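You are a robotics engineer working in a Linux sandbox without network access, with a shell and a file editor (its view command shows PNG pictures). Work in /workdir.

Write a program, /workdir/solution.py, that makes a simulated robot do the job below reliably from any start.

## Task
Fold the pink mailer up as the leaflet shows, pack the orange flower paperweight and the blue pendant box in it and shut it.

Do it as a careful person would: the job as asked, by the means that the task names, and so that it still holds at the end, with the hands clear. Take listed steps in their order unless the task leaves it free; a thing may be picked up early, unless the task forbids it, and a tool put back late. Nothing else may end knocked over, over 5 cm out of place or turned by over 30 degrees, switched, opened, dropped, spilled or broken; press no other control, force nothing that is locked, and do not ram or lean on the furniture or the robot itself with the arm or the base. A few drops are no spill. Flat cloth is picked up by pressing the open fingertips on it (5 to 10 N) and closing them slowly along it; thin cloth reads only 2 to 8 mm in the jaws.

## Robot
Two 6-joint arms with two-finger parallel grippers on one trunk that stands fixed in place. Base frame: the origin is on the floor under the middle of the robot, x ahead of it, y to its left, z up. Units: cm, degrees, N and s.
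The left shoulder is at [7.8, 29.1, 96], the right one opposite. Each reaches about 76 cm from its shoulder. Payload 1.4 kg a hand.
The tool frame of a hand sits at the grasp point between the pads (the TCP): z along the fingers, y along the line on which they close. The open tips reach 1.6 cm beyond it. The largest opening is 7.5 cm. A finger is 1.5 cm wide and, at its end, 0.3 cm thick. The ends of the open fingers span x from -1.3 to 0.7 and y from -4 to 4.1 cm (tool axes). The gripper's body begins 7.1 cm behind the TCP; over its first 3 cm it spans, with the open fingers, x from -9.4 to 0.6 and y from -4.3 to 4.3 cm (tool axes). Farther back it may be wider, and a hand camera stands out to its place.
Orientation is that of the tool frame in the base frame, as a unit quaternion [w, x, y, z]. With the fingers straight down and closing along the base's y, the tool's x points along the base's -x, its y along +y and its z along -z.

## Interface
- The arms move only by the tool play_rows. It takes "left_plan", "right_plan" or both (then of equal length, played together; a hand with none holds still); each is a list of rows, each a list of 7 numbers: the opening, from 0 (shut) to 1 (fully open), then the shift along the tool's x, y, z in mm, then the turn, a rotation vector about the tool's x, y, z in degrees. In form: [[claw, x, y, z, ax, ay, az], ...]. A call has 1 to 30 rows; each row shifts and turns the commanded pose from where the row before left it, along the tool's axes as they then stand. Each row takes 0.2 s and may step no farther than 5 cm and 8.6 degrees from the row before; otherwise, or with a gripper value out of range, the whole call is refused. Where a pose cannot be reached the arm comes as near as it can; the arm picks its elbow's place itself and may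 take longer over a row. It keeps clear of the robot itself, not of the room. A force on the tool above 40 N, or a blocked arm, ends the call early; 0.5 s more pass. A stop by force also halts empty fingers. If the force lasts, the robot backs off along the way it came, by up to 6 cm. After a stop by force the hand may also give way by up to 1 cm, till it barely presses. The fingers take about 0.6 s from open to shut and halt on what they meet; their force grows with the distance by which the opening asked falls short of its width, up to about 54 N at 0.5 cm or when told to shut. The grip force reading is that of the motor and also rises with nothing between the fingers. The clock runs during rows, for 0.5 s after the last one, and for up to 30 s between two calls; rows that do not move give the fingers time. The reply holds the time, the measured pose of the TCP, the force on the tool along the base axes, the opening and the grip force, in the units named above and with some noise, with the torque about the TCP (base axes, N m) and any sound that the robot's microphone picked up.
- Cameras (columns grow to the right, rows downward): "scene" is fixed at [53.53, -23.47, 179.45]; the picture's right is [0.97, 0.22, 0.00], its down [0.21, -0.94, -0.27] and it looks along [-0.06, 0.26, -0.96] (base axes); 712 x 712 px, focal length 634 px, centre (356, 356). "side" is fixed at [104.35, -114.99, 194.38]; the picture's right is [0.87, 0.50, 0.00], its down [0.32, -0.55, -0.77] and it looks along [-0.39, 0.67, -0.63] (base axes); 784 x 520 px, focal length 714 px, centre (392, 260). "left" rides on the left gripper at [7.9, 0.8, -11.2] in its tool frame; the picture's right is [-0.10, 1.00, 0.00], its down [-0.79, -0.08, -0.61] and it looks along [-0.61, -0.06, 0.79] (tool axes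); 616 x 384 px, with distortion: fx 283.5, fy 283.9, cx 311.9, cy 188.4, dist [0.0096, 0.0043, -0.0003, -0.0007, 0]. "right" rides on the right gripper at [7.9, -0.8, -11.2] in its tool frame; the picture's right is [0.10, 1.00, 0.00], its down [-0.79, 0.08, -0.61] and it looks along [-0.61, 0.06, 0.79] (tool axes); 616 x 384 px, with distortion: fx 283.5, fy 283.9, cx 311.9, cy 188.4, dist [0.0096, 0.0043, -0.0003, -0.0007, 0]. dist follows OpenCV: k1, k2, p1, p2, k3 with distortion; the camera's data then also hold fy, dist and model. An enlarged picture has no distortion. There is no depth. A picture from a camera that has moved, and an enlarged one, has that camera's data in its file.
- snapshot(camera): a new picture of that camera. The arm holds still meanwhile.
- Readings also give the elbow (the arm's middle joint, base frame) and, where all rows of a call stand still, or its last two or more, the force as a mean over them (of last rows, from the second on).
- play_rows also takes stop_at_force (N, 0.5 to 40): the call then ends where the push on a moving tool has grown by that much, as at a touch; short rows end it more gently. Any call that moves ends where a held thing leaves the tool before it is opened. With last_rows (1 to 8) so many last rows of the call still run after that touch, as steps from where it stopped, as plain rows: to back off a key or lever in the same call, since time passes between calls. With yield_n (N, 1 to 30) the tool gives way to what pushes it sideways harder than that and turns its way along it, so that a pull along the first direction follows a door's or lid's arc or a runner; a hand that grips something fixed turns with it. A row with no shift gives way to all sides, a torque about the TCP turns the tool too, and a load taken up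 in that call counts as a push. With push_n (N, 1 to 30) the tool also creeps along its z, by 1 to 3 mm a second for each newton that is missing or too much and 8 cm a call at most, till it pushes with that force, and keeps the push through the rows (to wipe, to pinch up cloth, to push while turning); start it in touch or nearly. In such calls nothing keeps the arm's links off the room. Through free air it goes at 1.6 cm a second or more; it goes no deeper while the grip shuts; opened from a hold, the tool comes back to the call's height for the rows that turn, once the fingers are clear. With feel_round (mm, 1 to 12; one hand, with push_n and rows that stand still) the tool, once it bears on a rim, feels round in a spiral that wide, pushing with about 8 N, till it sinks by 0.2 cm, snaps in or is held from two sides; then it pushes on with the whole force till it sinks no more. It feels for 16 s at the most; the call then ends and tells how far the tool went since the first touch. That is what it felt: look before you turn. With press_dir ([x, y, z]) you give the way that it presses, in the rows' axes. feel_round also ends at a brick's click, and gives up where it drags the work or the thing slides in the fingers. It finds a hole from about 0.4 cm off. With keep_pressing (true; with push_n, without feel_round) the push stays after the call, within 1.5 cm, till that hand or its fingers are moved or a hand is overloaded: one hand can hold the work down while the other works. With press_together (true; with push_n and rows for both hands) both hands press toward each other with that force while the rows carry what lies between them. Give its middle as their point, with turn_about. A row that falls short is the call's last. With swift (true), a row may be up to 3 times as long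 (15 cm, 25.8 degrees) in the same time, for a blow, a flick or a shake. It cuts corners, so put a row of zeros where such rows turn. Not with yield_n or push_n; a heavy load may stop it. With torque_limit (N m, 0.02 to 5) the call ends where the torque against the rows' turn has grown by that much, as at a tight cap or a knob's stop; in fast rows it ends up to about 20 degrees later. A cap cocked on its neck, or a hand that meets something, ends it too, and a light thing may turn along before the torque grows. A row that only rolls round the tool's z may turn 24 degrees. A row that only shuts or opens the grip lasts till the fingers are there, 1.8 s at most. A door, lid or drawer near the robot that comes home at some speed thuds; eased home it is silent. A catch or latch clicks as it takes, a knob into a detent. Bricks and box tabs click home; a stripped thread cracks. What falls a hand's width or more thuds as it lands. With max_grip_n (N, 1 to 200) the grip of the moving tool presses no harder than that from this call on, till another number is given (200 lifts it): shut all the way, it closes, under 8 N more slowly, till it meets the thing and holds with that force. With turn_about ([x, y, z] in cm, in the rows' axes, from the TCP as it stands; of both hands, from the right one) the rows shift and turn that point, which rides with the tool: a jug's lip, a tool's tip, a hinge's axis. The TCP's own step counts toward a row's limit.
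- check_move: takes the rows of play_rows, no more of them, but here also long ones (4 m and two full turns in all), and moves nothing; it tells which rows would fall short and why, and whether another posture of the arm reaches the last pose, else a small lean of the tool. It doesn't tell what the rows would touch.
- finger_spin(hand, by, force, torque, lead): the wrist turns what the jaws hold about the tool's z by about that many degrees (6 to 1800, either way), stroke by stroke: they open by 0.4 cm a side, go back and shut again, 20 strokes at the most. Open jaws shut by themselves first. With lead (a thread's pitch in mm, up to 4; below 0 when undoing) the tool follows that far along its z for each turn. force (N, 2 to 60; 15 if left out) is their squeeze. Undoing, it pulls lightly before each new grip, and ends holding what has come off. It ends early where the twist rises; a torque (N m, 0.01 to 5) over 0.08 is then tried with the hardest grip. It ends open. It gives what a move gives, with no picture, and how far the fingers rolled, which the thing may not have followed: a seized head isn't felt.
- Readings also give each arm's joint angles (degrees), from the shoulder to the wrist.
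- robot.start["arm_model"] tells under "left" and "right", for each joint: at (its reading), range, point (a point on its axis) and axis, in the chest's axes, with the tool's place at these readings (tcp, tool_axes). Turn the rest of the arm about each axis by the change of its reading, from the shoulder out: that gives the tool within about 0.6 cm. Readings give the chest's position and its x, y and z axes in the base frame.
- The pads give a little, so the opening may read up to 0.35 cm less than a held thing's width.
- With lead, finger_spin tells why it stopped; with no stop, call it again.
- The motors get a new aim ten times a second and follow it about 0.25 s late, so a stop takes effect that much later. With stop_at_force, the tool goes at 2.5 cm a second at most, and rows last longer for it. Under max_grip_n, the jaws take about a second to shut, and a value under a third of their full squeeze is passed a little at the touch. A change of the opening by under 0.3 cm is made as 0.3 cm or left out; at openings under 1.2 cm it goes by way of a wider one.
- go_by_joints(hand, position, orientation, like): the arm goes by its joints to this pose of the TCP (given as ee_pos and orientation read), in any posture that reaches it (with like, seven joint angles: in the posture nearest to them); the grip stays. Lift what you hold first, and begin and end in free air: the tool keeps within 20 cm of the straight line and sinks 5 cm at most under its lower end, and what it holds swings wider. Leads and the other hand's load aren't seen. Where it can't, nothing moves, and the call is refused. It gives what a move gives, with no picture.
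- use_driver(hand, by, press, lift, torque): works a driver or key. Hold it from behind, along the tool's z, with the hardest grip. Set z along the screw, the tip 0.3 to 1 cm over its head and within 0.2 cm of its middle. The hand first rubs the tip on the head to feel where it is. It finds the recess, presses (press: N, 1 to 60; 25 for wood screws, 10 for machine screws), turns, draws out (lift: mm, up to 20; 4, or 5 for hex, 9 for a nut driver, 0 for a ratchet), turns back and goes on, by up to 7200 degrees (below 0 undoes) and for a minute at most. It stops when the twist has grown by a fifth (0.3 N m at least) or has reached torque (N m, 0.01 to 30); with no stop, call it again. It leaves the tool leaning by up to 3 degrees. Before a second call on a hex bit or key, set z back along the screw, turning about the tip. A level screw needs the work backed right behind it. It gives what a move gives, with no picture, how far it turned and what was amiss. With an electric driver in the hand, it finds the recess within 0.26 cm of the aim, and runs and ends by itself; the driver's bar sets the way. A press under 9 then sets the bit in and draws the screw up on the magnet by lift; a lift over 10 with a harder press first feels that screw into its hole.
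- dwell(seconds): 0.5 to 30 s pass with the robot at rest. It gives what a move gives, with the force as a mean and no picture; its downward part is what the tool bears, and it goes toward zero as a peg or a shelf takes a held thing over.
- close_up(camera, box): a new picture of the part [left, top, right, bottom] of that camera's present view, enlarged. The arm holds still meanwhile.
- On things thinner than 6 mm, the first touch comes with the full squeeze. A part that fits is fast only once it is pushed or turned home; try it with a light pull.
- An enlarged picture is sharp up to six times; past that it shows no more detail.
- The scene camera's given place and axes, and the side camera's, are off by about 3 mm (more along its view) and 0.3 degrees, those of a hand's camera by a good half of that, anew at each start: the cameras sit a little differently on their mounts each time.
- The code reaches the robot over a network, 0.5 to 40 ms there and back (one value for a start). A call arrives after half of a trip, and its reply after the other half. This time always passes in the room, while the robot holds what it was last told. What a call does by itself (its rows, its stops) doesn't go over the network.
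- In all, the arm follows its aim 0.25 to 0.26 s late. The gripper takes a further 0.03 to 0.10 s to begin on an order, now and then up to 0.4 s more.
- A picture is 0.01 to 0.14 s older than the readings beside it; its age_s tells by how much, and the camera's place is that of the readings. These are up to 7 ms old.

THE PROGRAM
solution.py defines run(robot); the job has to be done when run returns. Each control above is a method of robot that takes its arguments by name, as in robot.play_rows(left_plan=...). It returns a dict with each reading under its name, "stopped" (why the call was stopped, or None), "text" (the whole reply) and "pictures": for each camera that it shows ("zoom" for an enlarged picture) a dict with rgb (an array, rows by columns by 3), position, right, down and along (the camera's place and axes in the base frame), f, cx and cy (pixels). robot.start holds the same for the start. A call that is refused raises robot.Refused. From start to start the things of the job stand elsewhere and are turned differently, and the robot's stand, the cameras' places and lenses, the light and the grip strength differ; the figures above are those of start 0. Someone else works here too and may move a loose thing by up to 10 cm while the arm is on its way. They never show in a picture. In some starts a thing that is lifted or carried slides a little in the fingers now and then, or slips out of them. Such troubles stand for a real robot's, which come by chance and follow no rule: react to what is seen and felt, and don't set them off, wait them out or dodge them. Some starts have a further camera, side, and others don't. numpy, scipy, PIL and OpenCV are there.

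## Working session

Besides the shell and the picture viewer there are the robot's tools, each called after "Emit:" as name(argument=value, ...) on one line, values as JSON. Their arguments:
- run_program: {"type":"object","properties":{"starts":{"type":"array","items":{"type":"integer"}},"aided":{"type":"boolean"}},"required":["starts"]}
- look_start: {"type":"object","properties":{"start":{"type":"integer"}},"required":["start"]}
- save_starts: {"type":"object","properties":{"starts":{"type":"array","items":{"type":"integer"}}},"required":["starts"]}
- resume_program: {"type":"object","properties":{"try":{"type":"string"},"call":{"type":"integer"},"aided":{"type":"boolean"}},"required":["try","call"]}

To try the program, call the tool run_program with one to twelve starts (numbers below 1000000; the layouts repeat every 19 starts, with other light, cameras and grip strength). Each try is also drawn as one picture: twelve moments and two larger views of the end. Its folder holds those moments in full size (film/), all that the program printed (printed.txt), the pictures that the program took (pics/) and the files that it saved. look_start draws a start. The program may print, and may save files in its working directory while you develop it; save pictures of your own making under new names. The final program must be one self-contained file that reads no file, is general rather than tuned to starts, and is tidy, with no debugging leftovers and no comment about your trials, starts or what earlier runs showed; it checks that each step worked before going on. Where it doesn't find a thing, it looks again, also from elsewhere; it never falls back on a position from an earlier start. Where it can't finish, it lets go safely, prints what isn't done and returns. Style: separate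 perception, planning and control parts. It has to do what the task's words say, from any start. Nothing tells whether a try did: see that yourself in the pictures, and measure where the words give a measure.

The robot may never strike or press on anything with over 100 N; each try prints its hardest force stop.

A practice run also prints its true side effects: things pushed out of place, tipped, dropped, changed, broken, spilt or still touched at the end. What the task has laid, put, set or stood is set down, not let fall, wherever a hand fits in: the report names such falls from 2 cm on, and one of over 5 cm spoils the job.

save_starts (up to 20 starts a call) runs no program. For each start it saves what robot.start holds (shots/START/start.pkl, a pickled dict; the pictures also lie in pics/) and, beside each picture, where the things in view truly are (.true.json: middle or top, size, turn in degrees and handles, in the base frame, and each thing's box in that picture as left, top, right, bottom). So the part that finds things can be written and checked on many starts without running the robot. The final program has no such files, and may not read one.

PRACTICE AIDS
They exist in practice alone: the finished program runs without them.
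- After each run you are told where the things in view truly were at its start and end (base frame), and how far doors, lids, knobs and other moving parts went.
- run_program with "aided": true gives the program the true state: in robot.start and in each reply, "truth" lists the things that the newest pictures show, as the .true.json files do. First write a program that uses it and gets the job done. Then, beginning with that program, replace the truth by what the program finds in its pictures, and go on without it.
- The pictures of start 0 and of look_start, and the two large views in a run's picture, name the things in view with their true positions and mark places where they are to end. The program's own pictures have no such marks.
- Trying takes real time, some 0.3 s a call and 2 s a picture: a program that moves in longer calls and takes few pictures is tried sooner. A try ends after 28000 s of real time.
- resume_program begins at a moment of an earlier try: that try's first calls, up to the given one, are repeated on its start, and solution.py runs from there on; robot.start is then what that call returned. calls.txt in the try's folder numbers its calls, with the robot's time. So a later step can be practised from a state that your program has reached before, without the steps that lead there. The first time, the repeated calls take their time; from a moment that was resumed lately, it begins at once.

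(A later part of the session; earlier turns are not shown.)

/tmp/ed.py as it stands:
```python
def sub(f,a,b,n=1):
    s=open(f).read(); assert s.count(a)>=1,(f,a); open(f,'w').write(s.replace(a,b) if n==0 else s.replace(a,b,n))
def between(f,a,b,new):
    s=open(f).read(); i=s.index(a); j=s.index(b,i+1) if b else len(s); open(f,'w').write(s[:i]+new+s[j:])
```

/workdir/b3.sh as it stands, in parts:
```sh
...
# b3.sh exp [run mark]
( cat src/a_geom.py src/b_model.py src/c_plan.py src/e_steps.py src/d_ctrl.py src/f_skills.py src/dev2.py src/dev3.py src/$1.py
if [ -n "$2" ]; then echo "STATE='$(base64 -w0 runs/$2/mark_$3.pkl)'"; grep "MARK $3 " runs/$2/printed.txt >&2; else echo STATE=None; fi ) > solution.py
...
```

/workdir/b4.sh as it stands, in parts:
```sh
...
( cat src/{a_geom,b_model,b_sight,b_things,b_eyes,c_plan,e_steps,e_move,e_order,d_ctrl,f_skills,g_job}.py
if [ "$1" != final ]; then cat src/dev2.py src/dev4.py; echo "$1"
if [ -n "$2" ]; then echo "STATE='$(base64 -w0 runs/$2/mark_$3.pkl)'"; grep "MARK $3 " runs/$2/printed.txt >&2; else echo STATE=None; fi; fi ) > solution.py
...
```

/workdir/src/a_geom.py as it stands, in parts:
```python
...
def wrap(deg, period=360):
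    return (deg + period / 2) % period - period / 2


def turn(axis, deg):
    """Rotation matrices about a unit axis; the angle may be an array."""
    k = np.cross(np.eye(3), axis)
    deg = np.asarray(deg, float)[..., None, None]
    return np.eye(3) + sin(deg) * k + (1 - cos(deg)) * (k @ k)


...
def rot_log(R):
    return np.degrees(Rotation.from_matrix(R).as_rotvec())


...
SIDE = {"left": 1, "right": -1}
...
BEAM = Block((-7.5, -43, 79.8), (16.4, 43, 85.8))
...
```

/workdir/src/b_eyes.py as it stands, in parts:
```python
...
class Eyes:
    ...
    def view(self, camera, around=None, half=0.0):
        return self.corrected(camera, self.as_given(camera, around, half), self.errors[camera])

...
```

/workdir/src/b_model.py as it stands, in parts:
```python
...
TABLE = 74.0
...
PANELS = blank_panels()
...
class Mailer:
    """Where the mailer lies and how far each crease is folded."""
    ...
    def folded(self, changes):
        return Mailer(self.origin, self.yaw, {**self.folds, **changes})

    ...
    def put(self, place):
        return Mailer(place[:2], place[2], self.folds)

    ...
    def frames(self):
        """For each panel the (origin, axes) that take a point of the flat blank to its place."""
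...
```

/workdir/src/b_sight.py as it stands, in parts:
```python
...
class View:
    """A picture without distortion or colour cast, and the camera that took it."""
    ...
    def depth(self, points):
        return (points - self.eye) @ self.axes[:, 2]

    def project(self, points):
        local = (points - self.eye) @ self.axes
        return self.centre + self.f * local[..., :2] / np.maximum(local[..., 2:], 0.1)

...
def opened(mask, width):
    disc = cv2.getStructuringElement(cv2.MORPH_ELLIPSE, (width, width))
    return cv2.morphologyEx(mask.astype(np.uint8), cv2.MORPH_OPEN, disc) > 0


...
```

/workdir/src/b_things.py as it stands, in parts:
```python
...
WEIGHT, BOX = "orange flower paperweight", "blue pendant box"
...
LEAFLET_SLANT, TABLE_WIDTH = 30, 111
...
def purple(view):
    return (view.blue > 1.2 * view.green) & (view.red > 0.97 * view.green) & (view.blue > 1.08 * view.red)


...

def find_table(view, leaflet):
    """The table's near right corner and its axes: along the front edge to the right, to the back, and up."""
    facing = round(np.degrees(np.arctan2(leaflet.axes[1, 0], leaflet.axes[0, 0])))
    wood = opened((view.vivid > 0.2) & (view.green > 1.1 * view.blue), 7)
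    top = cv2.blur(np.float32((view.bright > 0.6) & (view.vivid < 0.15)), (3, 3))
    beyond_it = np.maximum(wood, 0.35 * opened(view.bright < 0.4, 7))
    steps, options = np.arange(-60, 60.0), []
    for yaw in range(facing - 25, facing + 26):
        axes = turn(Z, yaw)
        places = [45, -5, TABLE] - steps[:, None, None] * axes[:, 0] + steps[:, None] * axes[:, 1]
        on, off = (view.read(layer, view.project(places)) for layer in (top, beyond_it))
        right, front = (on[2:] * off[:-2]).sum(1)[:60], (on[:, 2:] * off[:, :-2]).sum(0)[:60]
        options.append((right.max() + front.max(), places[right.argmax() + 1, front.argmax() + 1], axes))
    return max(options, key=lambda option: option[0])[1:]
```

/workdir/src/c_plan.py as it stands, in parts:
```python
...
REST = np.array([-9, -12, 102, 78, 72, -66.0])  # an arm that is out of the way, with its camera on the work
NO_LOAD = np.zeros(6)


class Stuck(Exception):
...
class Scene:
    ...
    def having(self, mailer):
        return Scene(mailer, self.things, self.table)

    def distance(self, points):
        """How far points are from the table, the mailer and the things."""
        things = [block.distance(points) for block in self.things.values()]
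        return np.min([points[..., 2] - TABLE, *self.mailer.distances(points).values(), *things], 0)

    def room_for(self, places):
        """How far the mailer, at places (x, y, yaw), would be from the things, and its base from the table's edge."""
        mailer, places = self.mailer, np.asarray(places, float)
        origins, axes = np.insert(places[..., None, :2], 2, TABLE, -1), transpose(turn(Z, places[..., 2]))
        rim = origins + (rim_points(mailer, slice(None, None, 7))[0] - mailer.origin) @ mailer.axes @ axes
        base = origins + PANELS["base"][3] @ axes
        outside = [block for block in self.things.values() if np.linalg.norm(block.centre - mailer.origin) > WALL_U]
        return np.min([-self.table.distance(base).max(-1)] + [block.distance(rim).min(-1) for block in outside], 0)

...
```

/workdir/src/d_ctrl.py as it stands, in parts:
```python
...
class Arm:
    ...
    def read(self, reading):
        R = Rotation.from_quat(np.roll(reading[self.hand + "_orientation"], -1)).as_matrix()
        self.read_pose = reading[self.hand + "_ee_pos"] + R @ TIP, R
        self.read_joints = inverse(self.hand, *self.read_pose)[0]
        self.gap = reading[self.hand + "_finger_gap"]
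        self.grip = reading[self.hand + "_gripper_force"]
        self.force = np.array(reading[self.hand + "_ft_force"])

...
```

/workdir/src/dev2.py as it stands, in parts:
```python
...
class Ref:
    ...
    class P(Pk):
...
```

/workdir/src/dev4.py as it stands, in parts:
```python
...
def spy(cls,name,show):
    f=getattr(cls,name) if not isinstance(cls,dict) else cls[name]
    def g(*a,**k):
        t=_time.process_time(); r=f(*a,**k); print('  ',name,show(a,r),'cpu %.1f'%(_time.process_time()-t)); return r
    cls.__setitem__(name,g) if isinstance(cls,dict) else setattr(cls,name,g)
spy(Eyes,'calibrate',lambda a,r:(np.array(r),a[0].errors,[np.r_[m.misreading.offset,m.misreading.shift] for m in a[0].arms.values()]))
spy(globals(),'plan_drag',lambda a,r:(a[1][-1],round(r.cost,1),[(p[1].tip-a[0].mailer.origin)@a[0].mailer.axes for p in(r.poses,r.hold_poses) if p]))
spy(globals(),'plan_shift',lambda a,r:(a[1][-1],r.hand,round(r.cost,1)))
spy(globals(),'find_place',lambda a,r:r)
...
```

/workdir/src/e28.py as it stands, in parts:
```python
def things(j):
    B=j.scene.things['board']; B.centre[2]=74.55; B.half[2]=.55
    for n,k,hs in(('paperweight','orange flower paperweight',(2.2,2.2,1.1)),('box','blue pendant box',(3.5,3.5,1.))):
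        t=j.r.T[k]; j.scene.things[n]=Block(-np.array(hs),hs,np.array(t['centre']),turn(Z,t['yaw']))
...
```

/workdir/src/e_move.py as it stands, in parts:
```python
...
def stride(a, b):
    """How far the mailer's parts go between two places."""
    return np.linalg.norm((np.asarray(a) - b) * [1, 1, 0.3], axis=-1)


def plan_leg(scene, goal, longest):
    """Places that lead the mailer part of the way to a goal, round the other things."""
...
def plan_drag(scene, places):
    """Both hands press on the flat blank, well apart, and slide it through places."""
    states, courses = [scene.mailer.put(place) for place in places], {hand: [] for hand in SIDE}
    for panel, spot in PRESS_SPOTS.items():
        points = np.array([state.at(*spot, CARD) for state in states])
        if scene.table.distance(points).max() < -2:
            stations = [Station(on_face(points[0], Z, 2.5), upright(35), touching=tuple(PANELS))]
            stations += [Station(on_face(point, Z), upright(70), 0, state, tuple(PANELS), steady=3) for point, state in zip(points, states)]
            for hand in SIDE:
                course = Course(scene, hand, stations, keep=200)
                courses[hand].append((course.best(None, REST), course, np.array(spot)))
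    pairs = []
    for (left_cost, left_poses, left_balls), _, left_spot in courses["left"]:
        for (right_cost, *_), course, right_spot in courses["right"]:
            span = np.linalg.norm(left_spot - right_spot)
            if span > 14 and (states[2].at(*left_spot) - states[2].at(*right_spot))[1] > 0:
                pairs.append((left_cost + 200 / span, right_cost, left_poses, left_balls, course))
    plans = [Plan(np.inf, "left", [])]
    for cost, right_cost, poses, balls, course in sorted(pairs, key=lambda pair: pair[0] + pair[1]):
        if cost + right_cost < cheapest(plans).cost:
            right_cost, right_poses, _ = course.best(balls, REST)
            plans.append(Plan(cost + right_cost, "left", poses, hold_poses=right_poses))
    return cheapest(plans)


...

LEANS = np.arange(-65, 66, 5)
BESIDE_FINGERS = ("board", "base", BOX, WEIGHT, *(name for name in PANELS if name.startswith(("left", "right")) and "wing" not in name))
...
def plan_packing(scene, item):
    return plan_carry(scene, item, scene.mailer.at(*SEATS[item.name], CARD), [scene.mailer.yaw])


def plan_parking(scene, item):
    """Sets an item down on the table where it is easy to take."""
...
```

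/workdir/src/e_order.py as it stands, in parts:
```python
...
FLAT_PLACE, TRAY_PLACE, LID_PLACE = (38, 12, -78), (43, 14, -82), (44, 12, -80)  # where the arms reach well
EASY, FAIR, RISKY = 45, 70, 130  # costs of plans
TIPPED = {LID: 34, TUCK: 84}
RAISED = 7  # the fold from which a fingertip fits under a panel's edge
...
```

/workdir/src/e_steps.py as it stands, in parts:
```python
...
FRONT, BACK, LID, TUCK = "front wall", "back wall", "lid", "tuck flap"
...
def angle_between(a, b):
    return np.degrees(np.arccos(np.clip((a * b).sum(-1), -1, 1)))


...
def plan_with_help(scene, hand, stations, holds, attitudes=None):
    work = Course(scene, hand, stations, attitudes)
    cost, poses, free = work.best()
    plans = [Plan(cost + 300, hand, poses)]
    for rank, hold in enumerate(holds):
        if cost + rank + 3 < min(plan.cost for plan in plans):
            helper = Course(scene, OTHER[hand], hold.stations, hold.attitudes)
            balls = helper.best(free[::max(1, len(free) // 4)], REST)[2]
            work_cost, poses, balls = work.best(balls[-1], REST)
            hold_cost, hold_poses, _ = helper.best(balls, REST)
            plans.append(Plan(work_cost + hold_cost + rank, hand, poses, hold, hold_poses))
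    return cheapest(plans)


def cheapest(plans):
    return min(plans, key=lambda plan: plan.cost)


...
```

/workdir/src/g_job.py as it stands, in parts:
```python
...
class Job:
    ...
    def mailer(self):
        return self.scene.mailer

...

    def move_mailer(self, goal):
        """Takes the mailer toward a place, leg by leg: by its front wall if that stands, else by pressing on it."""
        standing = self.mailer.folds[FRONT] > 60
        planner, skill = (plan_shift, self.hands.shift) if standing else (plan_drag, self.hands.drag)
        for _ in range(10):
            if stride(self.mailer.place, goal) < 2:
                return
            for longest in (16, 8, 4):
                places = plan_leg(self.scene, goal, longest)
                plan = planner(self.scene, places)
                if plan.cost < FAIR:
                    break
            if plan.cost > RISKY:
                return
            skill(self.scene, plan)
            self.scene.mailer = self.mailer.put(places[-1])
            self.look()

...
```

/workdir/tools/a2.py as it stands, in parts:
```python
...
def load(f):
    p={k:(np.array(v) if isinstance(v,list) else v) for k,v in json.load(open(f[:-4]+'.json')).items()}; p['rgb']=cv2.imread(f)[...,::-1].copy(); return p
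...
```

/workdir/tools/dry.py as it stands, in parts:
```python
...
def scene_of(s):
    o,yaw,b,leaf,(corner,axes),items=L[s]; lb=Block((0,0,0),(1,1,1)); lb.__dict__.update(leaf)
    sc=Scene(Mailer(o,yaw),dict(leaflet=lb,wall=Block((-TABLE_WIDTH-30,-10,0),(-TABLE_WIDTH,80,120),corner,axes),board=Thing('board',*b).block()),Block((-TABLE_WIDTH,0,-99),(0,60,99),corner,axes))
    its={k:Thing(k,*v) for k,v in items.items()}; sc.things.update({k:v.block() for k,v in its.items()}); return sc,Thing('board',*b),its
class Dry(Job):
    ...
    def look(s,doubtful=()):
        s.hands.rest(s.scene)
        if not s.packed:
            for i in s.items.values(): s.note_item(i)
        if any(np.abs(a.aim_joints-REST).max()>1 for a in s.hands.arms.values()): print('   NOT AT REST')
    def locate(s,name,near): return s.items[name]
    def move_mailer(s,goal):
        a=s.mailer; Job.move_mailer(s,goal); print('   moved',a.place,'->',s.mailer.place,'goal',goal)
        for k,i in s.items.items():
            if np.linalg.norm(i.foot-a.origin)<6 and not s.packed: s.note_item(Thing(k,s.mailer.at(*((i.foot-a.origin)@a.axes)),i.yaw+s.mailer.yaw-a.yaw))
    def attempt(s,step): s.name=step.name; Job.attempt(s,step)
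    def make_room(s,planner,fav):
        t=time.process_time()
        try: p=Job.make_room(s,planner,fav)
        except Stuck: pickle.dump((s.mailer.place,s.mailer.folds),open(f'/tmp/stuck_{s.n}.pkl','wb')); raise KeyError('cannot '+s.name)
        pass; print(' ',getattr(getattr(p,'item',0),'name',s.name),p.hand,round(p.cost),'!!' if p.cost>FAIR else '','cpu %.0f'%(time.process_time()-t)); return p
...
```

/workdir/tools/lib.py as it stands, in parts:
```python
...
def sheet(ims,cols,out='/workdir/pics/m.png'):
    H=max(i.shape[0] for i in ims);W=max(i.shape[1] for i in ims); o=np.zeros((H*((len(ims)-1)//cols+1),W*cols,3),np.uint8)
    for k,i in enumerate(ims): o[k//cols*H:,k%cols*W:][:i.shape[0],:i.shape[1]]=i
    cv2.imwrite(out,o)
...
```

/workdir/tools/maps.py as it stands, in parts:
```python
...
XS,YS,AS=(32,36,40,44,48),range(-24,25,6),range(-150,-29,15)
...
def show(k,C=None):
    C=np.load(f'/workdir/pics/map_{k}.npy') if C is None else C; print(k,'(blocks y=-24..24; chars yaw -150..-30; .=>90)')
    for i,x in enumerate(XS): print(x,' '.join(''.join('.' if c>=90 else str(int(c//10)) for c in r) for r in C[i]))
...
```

View /workdir/pics/m.png

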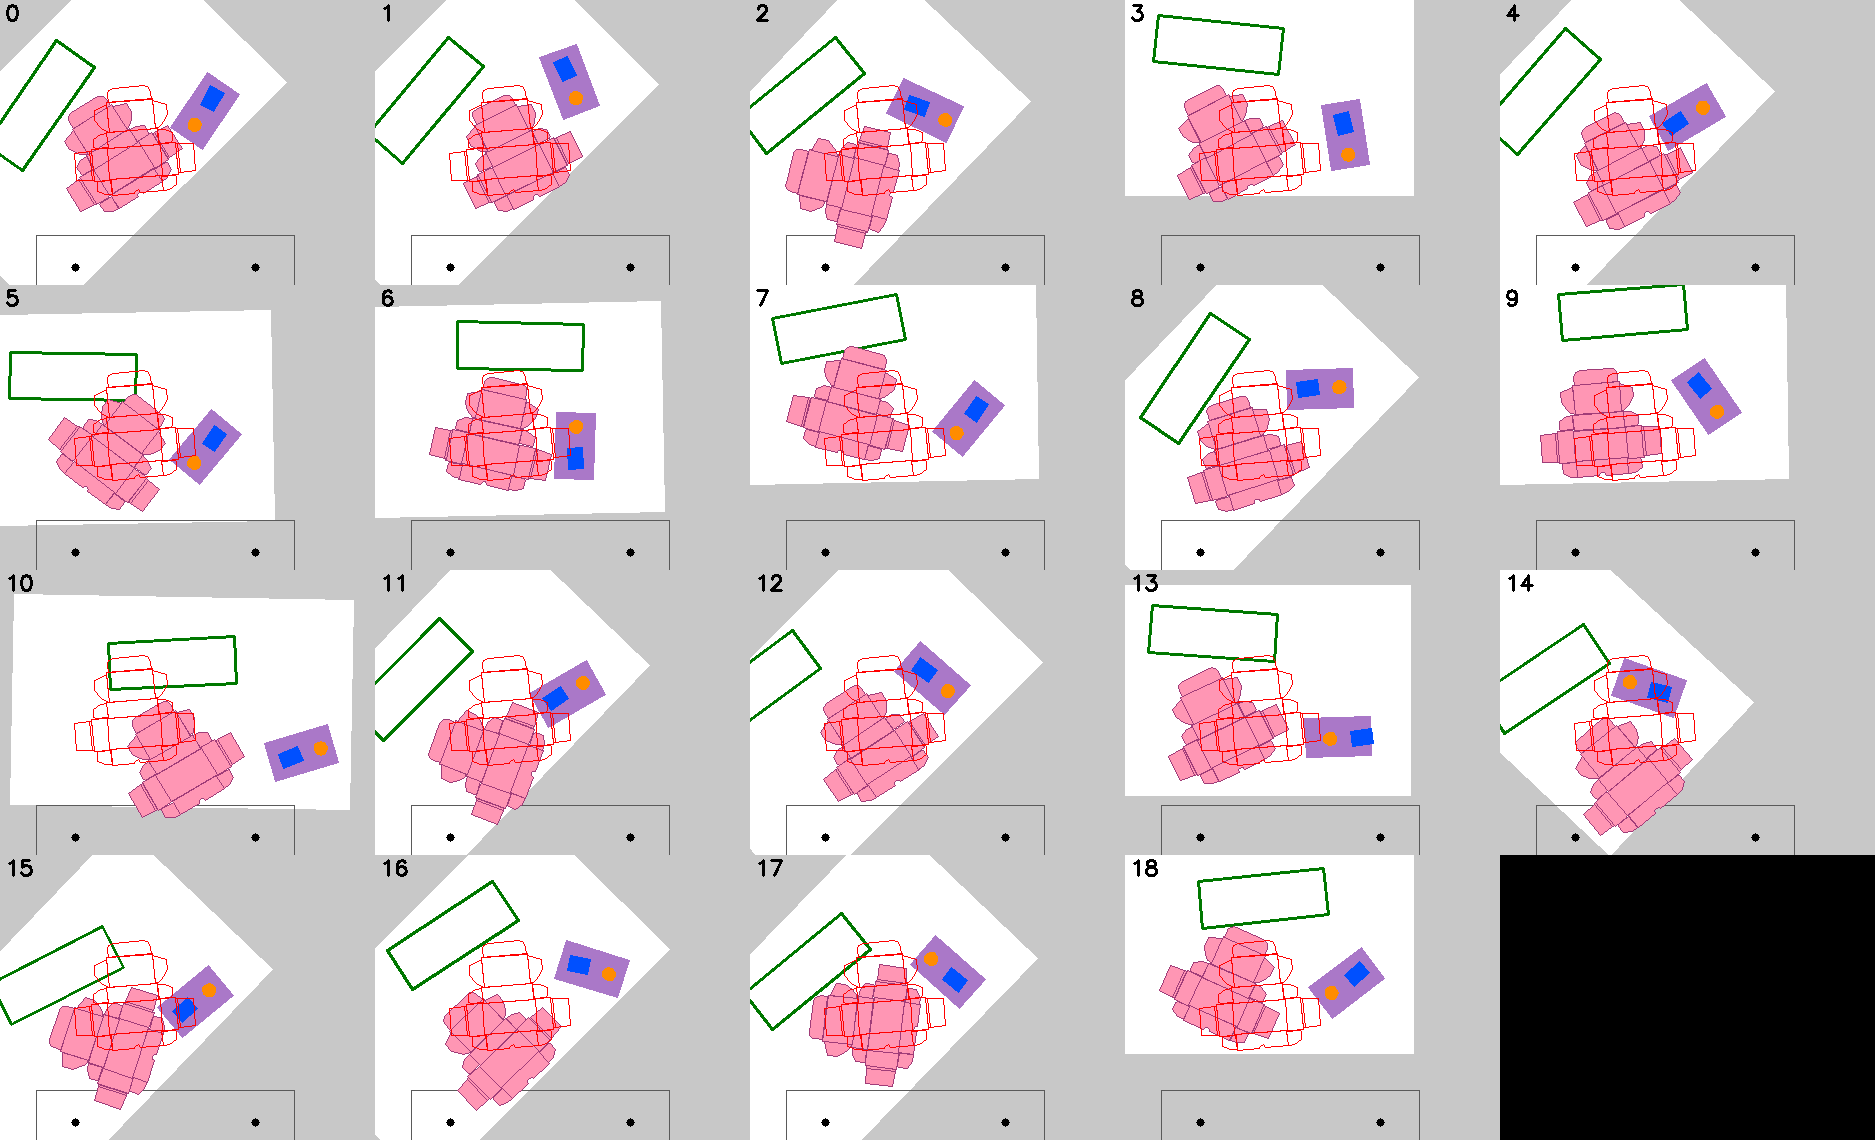

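```bash
cd /workdir; python3 - <<'EOF'
import sys; sys.path.insert(0,'/workdir/tools')
from lib import *
G['DevJob']=Job
L=pickle.load(open('pics/layouts.pkl','rb'))
for s in (12,14):
    p=sorted(glob.glob(f'runs/081_start{s}/mark_*.pkl'))[-1]
    n,T,d=pickle.loads(zlib.decompress(open(p,'rb').read())); job=G['_load'](d,None); sc=job.scene
    t=sc.table; corner=t.centre+t.axes@(t.half*[1,-1,0]); print(s,corner,L[s][4][0],sc.things['leaflet'].centre,L[s][3]['centre'])
    o,yaw,b,lf,tab,items=L[s]; L[s]=(o,yaw,b,dict(sc.things['leaflet'].__dict__),(corner,t.axes),items)
pickle.dump(L,open('pics/layouts.pkl','wb'))
EOF
cd tools; python3 -c "
from maps import *
for k in 'liftF liftLE K52 K88 liftLI LFE LBE R1 L2 sweepF'.split():
    try: show(k)
    except Exception as e: print(k,'none')
from dry import scene_of
for s in (12,14,15):
    sc,_,_=scene_of(s); sc=sc.having(sc.mailer.folded({FRONT:88})); print('room',s,'(blocks y=-24..24; chars yaw -150..-30)')
    for x in (24,28,32,36,40,44): print(x,' '.join(''.join('.' if r<0.5 else str(min(int(r),9)) for r in sc.room_for([(x,y,a) for a in AS])) for y in YS))
"
```

```text
12 [ 64.09 -42.48  74.  ] [ 64.09 -42.48  74.  ] [59.49 50.34 81.17] [47.3  46.79 81.17]
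14 [ 36.18 -15.92  74.  ] [-0.38 18.18 74.  ] [67.65 46.41 81.17] [67.64 46.43 81.17]
liftF (blocks y=-24..24; chars yaw -150..-30; .=>90)
32 000010000 000010000 000010130 000030001 000050000 100030000 031010000 000010000 000010000
36 000000000 000001100 000000010 000000000 000000000 000000000 010000000 001100000 000000000
40 000027000 000012100 000011001 000010000 000010000 000010000 100110000 001210000 000720000
44 0001..200 00018.110 000126101 000021000 0000.0000 000120000 101621000 011.81000 002..1000
48 0018...10 0002...71 0008..111 0001..100 0001.1000 001..1000 111..8000 17...2000 01...8100
liftLE (blocks y=-24..24; chars yaw -150..-30; .=>90)
32 000000000 000000000 000000000 000000000 000000000 000000000 000000000 000000000 000000000
36 000000000 000000000 000000000 000000000 000001000 000000001 000000000 000000000 000000000
40 000000000 000000000 000000000 721110000 100111100 000000131 000000000 000000000 000000000
44 000000000 010000000 .33100000 ..5.61000 721134311 210011375 10000001. 000000001 000000000
48 431100000 ..6110000 ...721011 .....6111 ..64...44 .61113... 7110111.. 61000001. 310000001
K52 (blocks y=-24..24; chars yaw -150..-30; .=>90)
32 ..8300... ..6200... ..4000... .83000... .73000... .63000... .73000... .74200... ..6302...
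36 ...50000. ..830000. ..720001. ..62000.. ..51000.. ..51000.. ..52000.. ..63001.. ...4201..
40 ...830000 ...510000 ...400000 ..8400000 ..8300000 ..7300008 ..8400008 ...52001. ...73112.
44 ....50000 ...830000 ...720000 ...620000 ...510000 ...620000 ...620000 ...741112 ....522..
48 ....83000 ....51000 ....40000 ....40000 ...830000 ....40000 ....41000 ....621.. ....85...
K88 (blocks y=-24..24; chars yaw -150..-30; .=>90)
32 ...62.... ...42.... ..732.... ..622.... ..522.... ..522.... ..622.... ..732.... ...62....
36 ....42... ...622... ...522... ...422... ..8322... ..8322... ..8422... ...622... ...842...
40 ....6228. ....422.. ...8322.. ...6222.. ...6222.. ...6222.. ...6222.. ...8422.. ....633..
44 .....4227 ....62220 ....52220 ....52221 ....42222 ....42222 ....52222 ....62233 ....843..
48 .....622. .....4220 ....83221 ....62222 ....62222 ....62222 ....83222 .....43.. .....7...
liftLI (blocks y=-24..24; chars yaw -150..-30; .=>90)
32 0000035.. 0000035.. 0000035.. 0000036.. 0000036.. 0000035.. 0000035.. 0000035.. 0000035..
36 00000025. 00000025. 10000025. 00000025. 0000004.. 00000025. 00000025. 00000025. 00000025.
40 100000000 .10000000 .10100000 100000000 100000001 000000011 000000001 000000000 000000000
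44 .10000000 ..1000000 .61100000 .10000000 800000100 100000010 100000001 100000000 100000000
48 ..1000000 ...100000 ..2.10000 ..1111000 .10000100 .10000011 .10000012 .10000001 .10000000
LFE (blocks y=-24..24; chars yaw -150..-30; .=>90)
32 710112... 71120.... .1.117... .1.216... ...216... ...212... ...412... ...412... ...412...
36 .200013.. .110013.. 202010... .13001... .13001... ..30011.. ..30011.. ..30111.. ..30111..
40 .21000014 430100172 400000171 110000171 120000021 4200000.2 4200000.3 .2000012. .500001..
44 .52000011 421000111 210000161 100000111 100000011 000000012 000000018 7000001.. .10001...
48 ..5100001 742000001 421010001 210000001 100000011 000000002 0000000.. 100000... .11111...
LBE none
R1 none
L2 none
sweepF none
room 12 (blocks y=-24..24; chars yaw -150..-30)
24 ......... ......... ......... ......... ......... .......0. .1...1252 454444334 55552...0
28 ......... ......... ......... ......... ......... ......131 333234444 556520001 2221.....
32 ......... ......... ......... ......... ......... .....1111 ...021111 2232..... .........
36 ......... ......... ......... ......... ......... ......... ......... ......... .........
40 ......... ......... ......... ......... ......... ......... ......... ......... .........
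44 ......... ......... ......... ......... ......... ......... ......... ......... .........
room 14 (blocks y=-24..24; chars yaw -150..-30)
24 ......... ......... ......... ......... ......... .......20 20...1455 422223677 644444445
28 ......... ......... ......... ......... ......... .......1. ......011 0.....333 20..01112
32 ......... ......... ......... ......... ......... ......... ......... ......... .........
36 ......... ......... ......... ......... ......... ......... ......... ......... .........
40 ......... ......... ......... ......... ......... ......... ......... ......... .........
44 ......... ......... ......... ......... ......... ......... ......... ......... .........
room 15 (blocks y=-24..24; chars yaw -150..-30)
24 ......... ......... ......... ......... ......... ......... .....0... ...332223 4442....1
28 ......... ......... ......... ......... ......... ......... ......... ...0..... 111......
32 ......... ......... ......... ......... ......... ......... ......... ......... .........
36 ......... ......... ......... ......... ......... ......... ......... ......... .........
40 ......... ......... ......... ......... ......... ......... ......... ......... .........
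44 ......... ......... ......... ......... ......... ......... ......... ......... .........
```

```bash
cd /workdir; cat > tools/ov.py <<'EOF'
import sys; sys.path.insert(0,'/workdir/tools')
from lib import *
def blk(im,v,b,col,z=None):
    C=np.array([[a,c,d] for a in(-1,1) for c in(-1,1) for d in(-1,1)]); P=b.centre+(C*b.half)@b.axes.T
    if z: P[:,2]=z
    for i in range(8):
        for j in range(i):
            if np.abs(C[i]-C[j]).sum()==2:
                Q=np.linspace(P[i],P[j],30); Q=Q[v.depth(Q)>10]; cv2.polylines(im,[np.int32(v.project(Q))],False,col,1)
def overlay(d,sc):
    im=d['rgb'][...,::-1].copy(); v=View(d)
    for k,b in sc.things.items():
        if k!='wall': blk(im,v,b,(0,160,0))
    blk(im,v,sc.table,(255,0,0),TABLE)
    for n,(o,a) in sc.mailer.frames().items(): cv2.polylines(im,[np.int32(v.project(o+PANELS[n][3]@a.T))],True,(0,0,255),1)
    return im
if __name__=='__main__':
    from dry import scene_of
    sheet([overlay(pickle.load(open(f'/workdir/shots/{s}/start.pkl','rb'))['pictures']['scene'],scene_of(int(s))[0]) for s in sys.argv[1:]],3)
EOF
python3 tools/ov.py 12 14 15
```

```text
(no output)
```

View /workdir/pics/m.png

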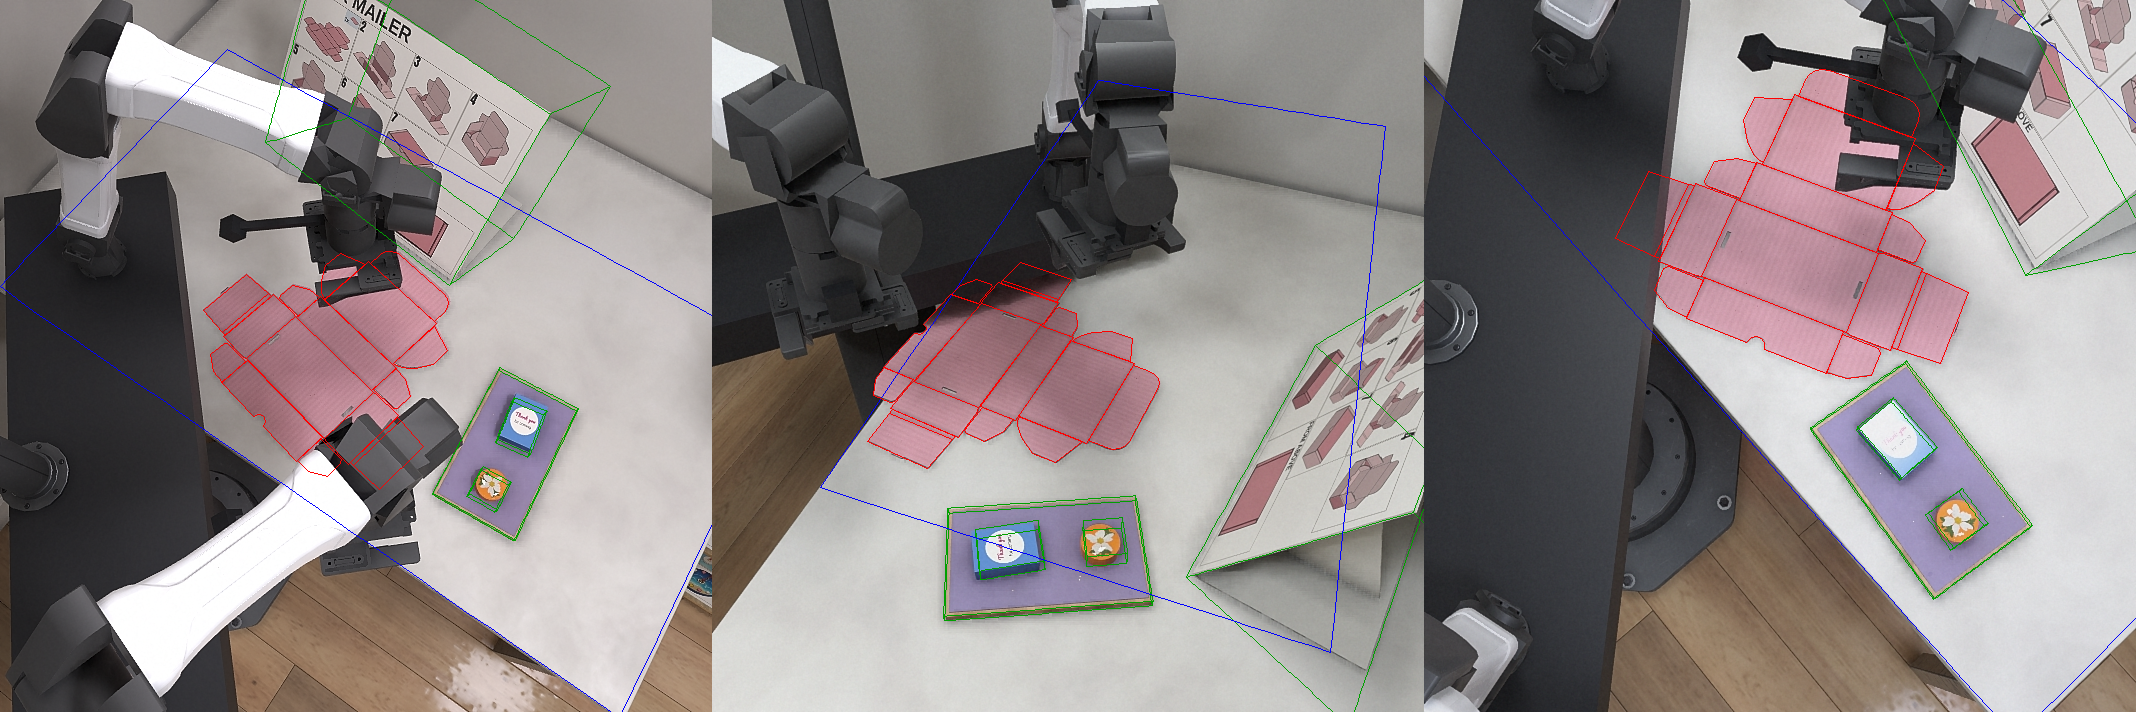

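```bash
cd /workdir/tools; python3 -c "
from dry import *
for s in range(19):
    sc,b,it=scene_of(s); c,ax=L[s][4]; lf=sc.things['leaflet']; foot=lf.centre-lf.axes@(lf.half*[0,1,1]); f=lambda p:((p-c)@ax)[:2].round()
    print(s,round(np.degrees(np.arctan2(ax[1,0],ax[0,0]))),'leaflet',f(foot),'mailer',f(sc.mailer.origin),'board',f(b.foot),'robot',f(np.zeros(3)),'shoulder',f(np.array([6,30,0])))
"
```

```text
0 -45 leaflet [-62.  45.] mailer [-59.  18.] board [-26.  12.] robot [-76. -19.] shoulder [-93.   6.]
1 -45 leaflet [-58.  44.] mailer [-52.  12.] board [-20.  22.] robot [-75. -19.] shoulder [-92.   6.]
2 -44 leaflet [-53.  49.] mailer [-59.  21.] board [-27.  23.] robot [-71. -15.] shoulder [-87.  11.]
3 -90 leaflet [-66.  42.] mailer [-59.  12.] board [-22.  20.] robot [-41. -30.] shoulder [-71. -24.]
4 -44 leaflet [-54.  48.] mailer [-56.  12.] board [-26.  15.] robot [-72. -19.] shoulder [-88.   7.]
5 -89 leaflet [-66.  41.] mailer [-57.  20.] board [-23.  25.] robot [-37. -16.] shoulder [-67.  -9.]
6 -89 leaflet [-47.  48.] mailer [-58.  20.] board [-30.  22.] robot [-42. -19.] shoulder [-72. -12.]
7 -89 leaflet [-64.  43.] mailer [-63.  19.] board [-23.  20.] robot [-42. -30.] shoulder [-72. -23.]
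8 -44 leaflet [-51.  46.] mailer [-62.  19.] board [-26.  21.] robot [-76. -14.] shoulder [-92.  12.]
9 -89 leaflet [-54.  49.] mailer [-63.  12.] board [-27.  28.] robot [-42. -30.] shoulder [-72. -23.]
10 -91 leaflet [-59.  40.] mailer [-54.  11.] board [-16.  19.] robot [-61. -16.] shoulder [-91. -11.]
11 -44 leaflet [-59.  46.] mailer [-57.  12.] board [-26.  13.] robot [-71. -18.] shoulder [-87.   8.]
12 -45 leaflet [-71.  44.] mailer [-60.  16.] board [-30.  22.] robot [-75. -15.] shoulder [-92.  10.]
13 -90 leaflet [-66.  46.] mailer [-61.  17.] board [-24.  19.] robot [-40. -20.] shoulder [-70. -14.]
14 -43 leaflet [-24.  49.] mailer [-27.   9.] board [-0. 29.] robot [-37. -13.] shoulder [-53.  13.]
15 -44 leaflet [-54.  43.] mailer [-53.  17.] board [-26.  11.] robot [-66. -14.] shoulder [-82.  12.]
16 -45 leaflet [-49.  47.] mailer [-63.  12.] board [-23.  14.] robot [-75. -14.] shoulder [-92.  11.]
17 -44 leaflet [-57.  45.] mailer [-51.  21.] board [-24.  18.] robot [-72. -13.] shoulder [-88.  13.]
18 -90 leaflet [-49.  44.] mailer [-65.  17.] board [-22.  23.] robot [-41. -29.] shoulder [-71. -23.]
```

```bash
cd /workdir; python3 - <<'EOF'
import sys; sys.path.insert(0,'tools')
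from ed import *
between('src/b_things.py',"def find_table(",None,'''def find_table(view, leaflet, middle):
    """The table's near right corner and its axes: along the front edge to the right, to the back, and up.

    Where the right edge is out of view, it is reckoned from a place that is about midway along the table.
    """
    facing = round(np.degrees(np.arctan2(leaflet.axes[1, 0], leaflet.axes[0, 0])))
    board = cv2.dilate(np.uint8(opened(purple(view), 5)), np.ones((31, 31))) > 0
    wood = opened((view.vivid > 0.2) & (view.green > 1.1 * view.blue), 7) & ~board
    top = cv2.blur(np.float32((view.bright > 0.6) & (view.vivid < 0.15)), (3, 3))
    beyond_it = np.maximum(wood, 0.35 * opened(view.bright < 0.4, 7))
    along, back, options = np.arange(80, -40.0, -1), np.arange(-40, 60.0), []
    for yaw in range(facing - 25, facing + 26):
        axes = turn(Z, yaw)
        places = middle + along[:, None, None] * axes[:, 0] + back[:, None] * axes[:, 1]
        on, off = (view.read(layer, view.project(places)) for layer in (top, beyond_it))
        right, front = (on[2:] * off[:-2]).sum(1)[:40], (on[:, 2:] * off[:, :-2]).sum(0)[:40]
        right = np.maximum(right, 8 * (along[1:41] == TABLE_WIDTH // 2))
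        options.append((right.max() + front.max(), places[right.argmax() + 1, front.argmax() + 1], axes))
    return max(options, key=lambda option: option[0])[1:]
''')
sub('src/g_job.py',"find_table(view, leaflet)","find_table(view, leaflet, self.mailer.origin)")
sub('src/c_plan.py',"for block in outside], 0)","for block in (BEAM, *outside)], 0)")
sub('src/e_move.py',"if scene.table.distance(points).max() < -2:","if scene.table.distance(points).max() < -2 and scene.mailer.on(panel, *spot)[2] < TABLE + 1.3:")
sub('src/e_move.py','''"""Both hands press on the flat blank, well apart, and slide it through places."""''','''"""Both hands press on parts of the mailer that lie flat, well apart, and slide it through places."""''')
sub('src/e_steps.py',"if cost + rank + 3 < min(plan.cost for plan in plans):","if cost + rank + 3 < min(cheapest(plans).cost, RISKY):")
sub('src/e_order.py',"EASY, FAIR, RISKY = 45, 70, 130  # costs of plans\n","")
sub('src/c_plan.py',"NO_LOAD = np.zeros(6)\n","NO_LOAD = np.zeros(6)\nEASY, FAIR, RISKY = 45, 70, 130  # costs of plans\n")
between('src/g_job.py',"    def move_mailer(","    def make_room(",'''    def move_mailer(self, goal):
        """Takes the mailer toward a place, leg by leg."""
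        for _ in range(10):
            if stride(self.mailer.place, goal) < 2:
                return
            plan = plan_move(self.scene, goal)
            if plan.cost > RISKY:
                return
            (self.hands.drag if plan.hold_poses else self.hands.shift)(self.scene, plan)
            self.scene.mailer = self.mailer.put(plan.end)
            self.look()

''')
sub('src/e_move.py',"LEANS = np","""def plan_move(scene, goal):
    \"\"\"The next leg of the mailer's way to a place: by its front wall if that stands and can be reached, else by pressing on it.\"\"\"
    plans = []
    for longest in (16, 8, 4):
        places = plan_leg(scene, goal, longest)
        for planner in (plan_shift, plan_drag) if scene.mailer.folds[FRONT] > 60 else (plan_drag,):
            plans.append(planner(scene, places))
            plans[-1].end = places[-1]
            if plans[-1].cost < FAIR:
                return plans[-1]
    return cheapest(plans)


LEANS = np""")
sub('src/dev4.py',"spy(globals(),'plan_drag',","spy(globals(),'plan_move',lambda a,r:(r.end,r.hand,round(r.cost,1),[(p[1].tip-a[0].mailer.origin)@a[0].mailer.axes for p in(r.poses,r.hold_poses) if p]))\n#")
sub('src/dev4.py',"spy(globals(),'plan_shift',","#")
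EOF
cat > /tmp/t.py <<'EOF'
import sys; sys.path.insert(0,'/workdir/tools')
from dry import *
for s in range(19):
    sc,b,it=scene_of(s); v=View(pickle.load(open(f'/workdir/shots/{s}/start.pkl','rb'))['pictures']['scene']); c,ax=find_table(v,sc.things['leaflet'],sc.mailer.origin); c0,ax0=L[s][4]
    print(s,((c-c0)@ax0)[:2],rot_log(ax@ax0.T)[2])
    if s==14: L[s]=(*L[s][:4],(c,ax),L[s][5])
pickle.dump(L,open('/workdir/pics/layouts.pkl','wb'))
EOF
timeout 200 python3 /tmp/t.py; NOPACK=1 timeout 350 python3 tools/dry.py 14 15 12 17;  for s in 12 14 15 17; do echo "== $s"; grep -v "cpu [0-9]$" /tmp/dry_$s.txt; grep '!!' /tmp/dry_$s.txt; done
```

```text
0 [-0.25  0.72] 0.9999999999999978
1 [-0.33 -0.07] 0.0
2 [0.5  0.53] 0.0
3 [ 0.06 -0.3 ] 0.0
4 [-1.  -1.4] -0.9999999999999978
5 [-0.9  -1.41] -1.0000000000000002
6 [-0.9  -1.08] -1.0000000000000002
7 [-0.59 -0.76] -1.0000000000000002
8 [-0.16 -0.18] 0.0
9 [-0.51 -0.69] 0.0
10 [ 8.33 -0.36] -1.000000000000003
11 [-0.21 -0.1 ] -0.9999999999999978
12 [0.77 0.78] 0.9999999999999978
13 [0.49 0.44] 0.0
14 [28.04  0.03] 0.0
15 [-0.19  0.01] -0.9999999999999978
16 [-8.44  0.11] 0.0
17 [-0.49 -0.17] -0.9999999999999978
18 [ 0.44 -0.03] 0.0
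== 12
   moved [ 32.42  11.41 -56.67] -> [ 34.   9. -46.] goal [ 34.   9. -46.]
  fold up the front wall right 22  cpu 53
   moved [ 34.   9. -46.] -> [ 32.   9. -78.] goal [ 32.   9. -78.]
   moved [ 32.   9. -78.] -> [ 34.   6. -78.] goal [ 34.   6. -78.]
   moved [ 34.   6. -78.] -> [ 41.  14. -82.] goal [ 41.  14. -82.]
END 12 cpu 78
== 14
   moved [ 22.63   9.07 -50.24] -> [ 26.   9. -54.] goal [ 26.   9. -54.]
   moved [ 26.   9. -54.] -> [ 30.  18. -46.] goal [ 30.  18. -46.]
  fold up the front wall right 46  cpu 39
   moved [ 30.  18. -46.] -> [  26.   21. -110.] goal [  26.   21. -110.]
  fold the back wall to 52 degrees left 61  cpu 11
   moved [  26.   21. -110.] -> [ 34.  18. -78.] goal [ 34.  18. -78.]
   moved [ 34.  18. -78.] -> [ 39.  20. -90.] goal [ 39.  20. -90.]
   moved [ 39.  20. -90.] -> [ 41.  20. -82.] goal [ 41.  20. -82.]
   moved [ 41.  20. -82.] -> [ 40.  18. -80.] goal [ 40.  18. -80.]
END 14 cpu 79
== 15
   moved [ 30.56  13.02 -17.87] -> [  26.   18. -102.] goal [  26.   18. -102.]
   moved [  26.   18. -102.] -> [  28.    9. -110.] goal [  28.    9. -110.]
  fold the back wall to 88 degrees left 45  cpu 11
   moved [  28.    9. -110.] -> [ 34.  24. -78.] goal [ 34.  24. -78.]
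   moved [ 34.  24. -78.] -> [ 37.  20. -98.] goal [ 37.  20. -98.]
   moved [ 37.  20. -98.] -> [ 37.  20. -98.] goal [ 37.  20. -98.]
   moved [ 37.  20. -98.] -> [ 43.  14. -82.] goal [ 43.  14. -82.]
END 15 cpu 54
  roll in the right side right 73 !! cpu 7
== 17
   moved [38.09  9.63 -7.01] -> [ 32.   9. -78.] goal [ 32.   9. -78.]
   moved [ 32.   9. -78.] -> [ 34.   6. -86.] goal [ 34.   6. -86.]
   moved [ 34.   6. -86.] -> [ 37.  20. -82.] goal [ 37.  20. -82.]
   moved [ 37.  20. -82.] -> [ 43.   8. -82.] goal [ 43.   8. -82.]
END 17 cpu 31
```

```bash
cd /workdir; cat > /tmp/t.py <<'EOF'
import sys; sys.path.insert(0,'/workdir/tools')
from dry import *
def tray(s):
    p=[l for l in open(f'/tmp/dry_{s}.txt').read().split('roll in the left')[0].splitlines() if 'moved' in l] if os.path.exists(f'/tmp/dry_{s}.txt') else []
    return np.array(re.findall(r'-?[\d.]+',p[-1].split('->')[1])[:3],float) if p else np.r_[L[s][0][:2],L[s][1]]
F={FRONT:90,BACK:90,**{f'{h} {k}':v for h in SIDE for k,v in (('front ear',90),('back ear',90),('outer wall',90),('wall top',80),('inner wall',100))}}
def one(s):
    sc,b,it=scene_of(s); p=tray(s); sc=sc.having(Mailer(p[:2],p[2],F)); out=f'{s} {p}'
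    for n in (WEIGHT,BOX):
        i=it[n]; d=plan_packing(sc,i); k=plan_parking(sc,i); ln=lambda p:round(float(angle_between(-p.poses[1].R[:,2],Z)))
        out+=f' | {n[:4]} {i.foot[:2].round()} {wrap(i.yaw,180):.0f} direct {d.hand[0]} {d.cost:.0f} ln{ln(d)} park {k.hand[0]} {k.cost:.0f} ln{ln(k)} w{k.width:.1f} {k.foot[:2]}'
        del sc.things[n]
    return out
import multiprocessing as mp
with mp.Pool(2) as p: print(*p.map(one,range(19),1),sep='\n')
EOF
timeout 500 python3 /tmp/t.py
```

```text
0 [ 41.  17. -82.] | oran [ 53. -10.] 56 direct r 9 ln30 park r 24 ln20 w4.4 [39. -3.] | blue [ 62. -16.] 61 direct r 65 ln40 park r 24 ln40 w5.0 [39. -3.]
1 [ 43.  14. -82.] | oran [ 62. -12.] -70 direct r 11 ln35 park r 24 ln35 w4.4 [45. -6.] | blue [72. -8.] -65 direct r 136 ln55 park r 140 ln55 w5.0 [45. -6.]
2 [ 41.  17. -82.] | oran [ 55. -10.] -26 direct r 9 ln30 park r 24 ln25 w4.4 [39. -3.] | blue [60. -1.] -21 direct r 75 ln45 park r 79 ln45 w5.0 [39. -3.]
3 [ 43.  20. -82.] | oran [ 43. -19.] -81 direct l 11 ln45 park r 24 ln15 w4.4 [45.  0.] | blue [ 54. -18.] -76 direct r 118 ln45 park r 24 ln15 w5.0 [45.  0.]
4 [ 41.  23. -82.] | oran [ 59. -13.] 30 direct r 66 ln35 park r 24 ln30 w4.4 [36.  3.] | blue [54. -4.] 35 direct l 12 ln35 park l 24 ln35 w5.0 [36.  3.]
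5 [ 41.  20. -82.] | oran [ 36. -10.] 50 direct l 9 ln30 park l 24 ln25 w4.4 [51.  0.] | blue [ 44. -16.] 55 direct l 11 ln35 park r 24 ln30 w5.0 [51.  0.]
6 [ 43.  14. -82.] | oran [ 48. -12.] 88 direct r 9 ln30 park r 24 ln0 w4.4 [ 42. -30.] | blue [ 37. -12.] -87 direct l 9 ln30 park r 28 ln0 w5.0 [ 42. -30.]
7 [ 40.  18. -78.] | oran [ 46. -14.] 50 direct r 9 ln30 park r 24 ln0 w4.4 [ 42. -33.] | blue [ 54. -21.] 55 direct r 22 ln30 park r 37 ln15 w5.0 [ 42. -33.]
8 [ 43.  11. -82.] | oran [ 61. -16.] 2 direct r 9 ln30 park r 24 ln30 w4.4 [ 42. -12.] | blue [60. -6.] 7 direct l 230 ln65 park r 41 ln45 w6.2 [ 42. -12.]
9 [ 41.85  21.46 -85.66] | oran [ 53. -17.] -56 direct l 21 ln50 park r 38 ln5 w4.4 [ 42. -30.] | blue [ 62. -12.] -51 direct r 321 ln55 park r 24 ln35 w5.0 [45.  0.]
10 [ 43.   8. -82.] | oran [ 36. -52.] 17 direct r 9 ln30 park r 24 ln10 w4.4 [ 51. -39.] | blue [ 32. -42.] 22 direct r 9 ln30 park r 24 ln0 w5.0 [ 42. -21.]
11 [ 43.  14. -82.] | oran [ 57. -14.] 30 direct r 9 ln30 park l 94 ln50 w4.4 [42. 33.] | blue [52. -5.] 35 direct l 16 ln30 park l 24 ln30 w5.0 [42. 33.]
12 [ 41.  14. -82.] | oran [ 55. -11.] -41 direct r 9 ln30 park r 24 ln20 w4.4 [39. -6.] | blue [62. -3.] -36 direct r 18 ln45 park r 24 ln40 w5.0 [39. -6.]
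13 [ 43.  14. -82.] | oran [ 39. -13.] 2 direct l 9 ln30 park l 24 ln25 w4.4 [42. 36.] | blue [ 39. -24.] 7 direct r 13 ln35 park r 28 ln5 w5.0 [ 51. -33.]
14 [ 41.  20. -82.] | oran [58. 12.] -19 direct l 11 ln35 park l 26 ln40 w4.4 [ 45. -15.] | blue [54.  2.] -14 direct r 107 ln50 park r 27 ln40 w5.0 [ 45. -15.]
15 [ 43.  14. -82.] | oran [ 50. -15.] 39 direct r 9 ln30 park r 24 ln0 w4.4 [30.  3.] | blue [43. -7.] 44 direct l 9 ln30 park r 24 ln0 w5.0 [30.  3.]
16 [ 38.  12. -78.] | oran [ 55. -23.] -17 direct r 9 ln30 park r 24 ln15 w4.4 [42. -9.] | blue [ 58. -13.] -12 direct r 13 ln45 park r 24 ln40 w5.0 [42. -9.]
17 [ 43.   8. -82.] | oran [60. -5.] -42 direct r 11 ln35 park l 108 ln45 w4.4 [39. 27.] | blue [ 53. -13.] -37 direct r 9 ln30 park r 39 ln35 w5.8 [39. 27.]
18 [  45.97   23.56 -114.05] | oran [ 49. -14.] 37 direct l 11 ln45 park r 24 ln5 w4.4 [42.  3.] | blue [ 55. -22.] 42 direct l 226 ln65 park r 589 ln20 w5.0 [ 42. -33.]
```

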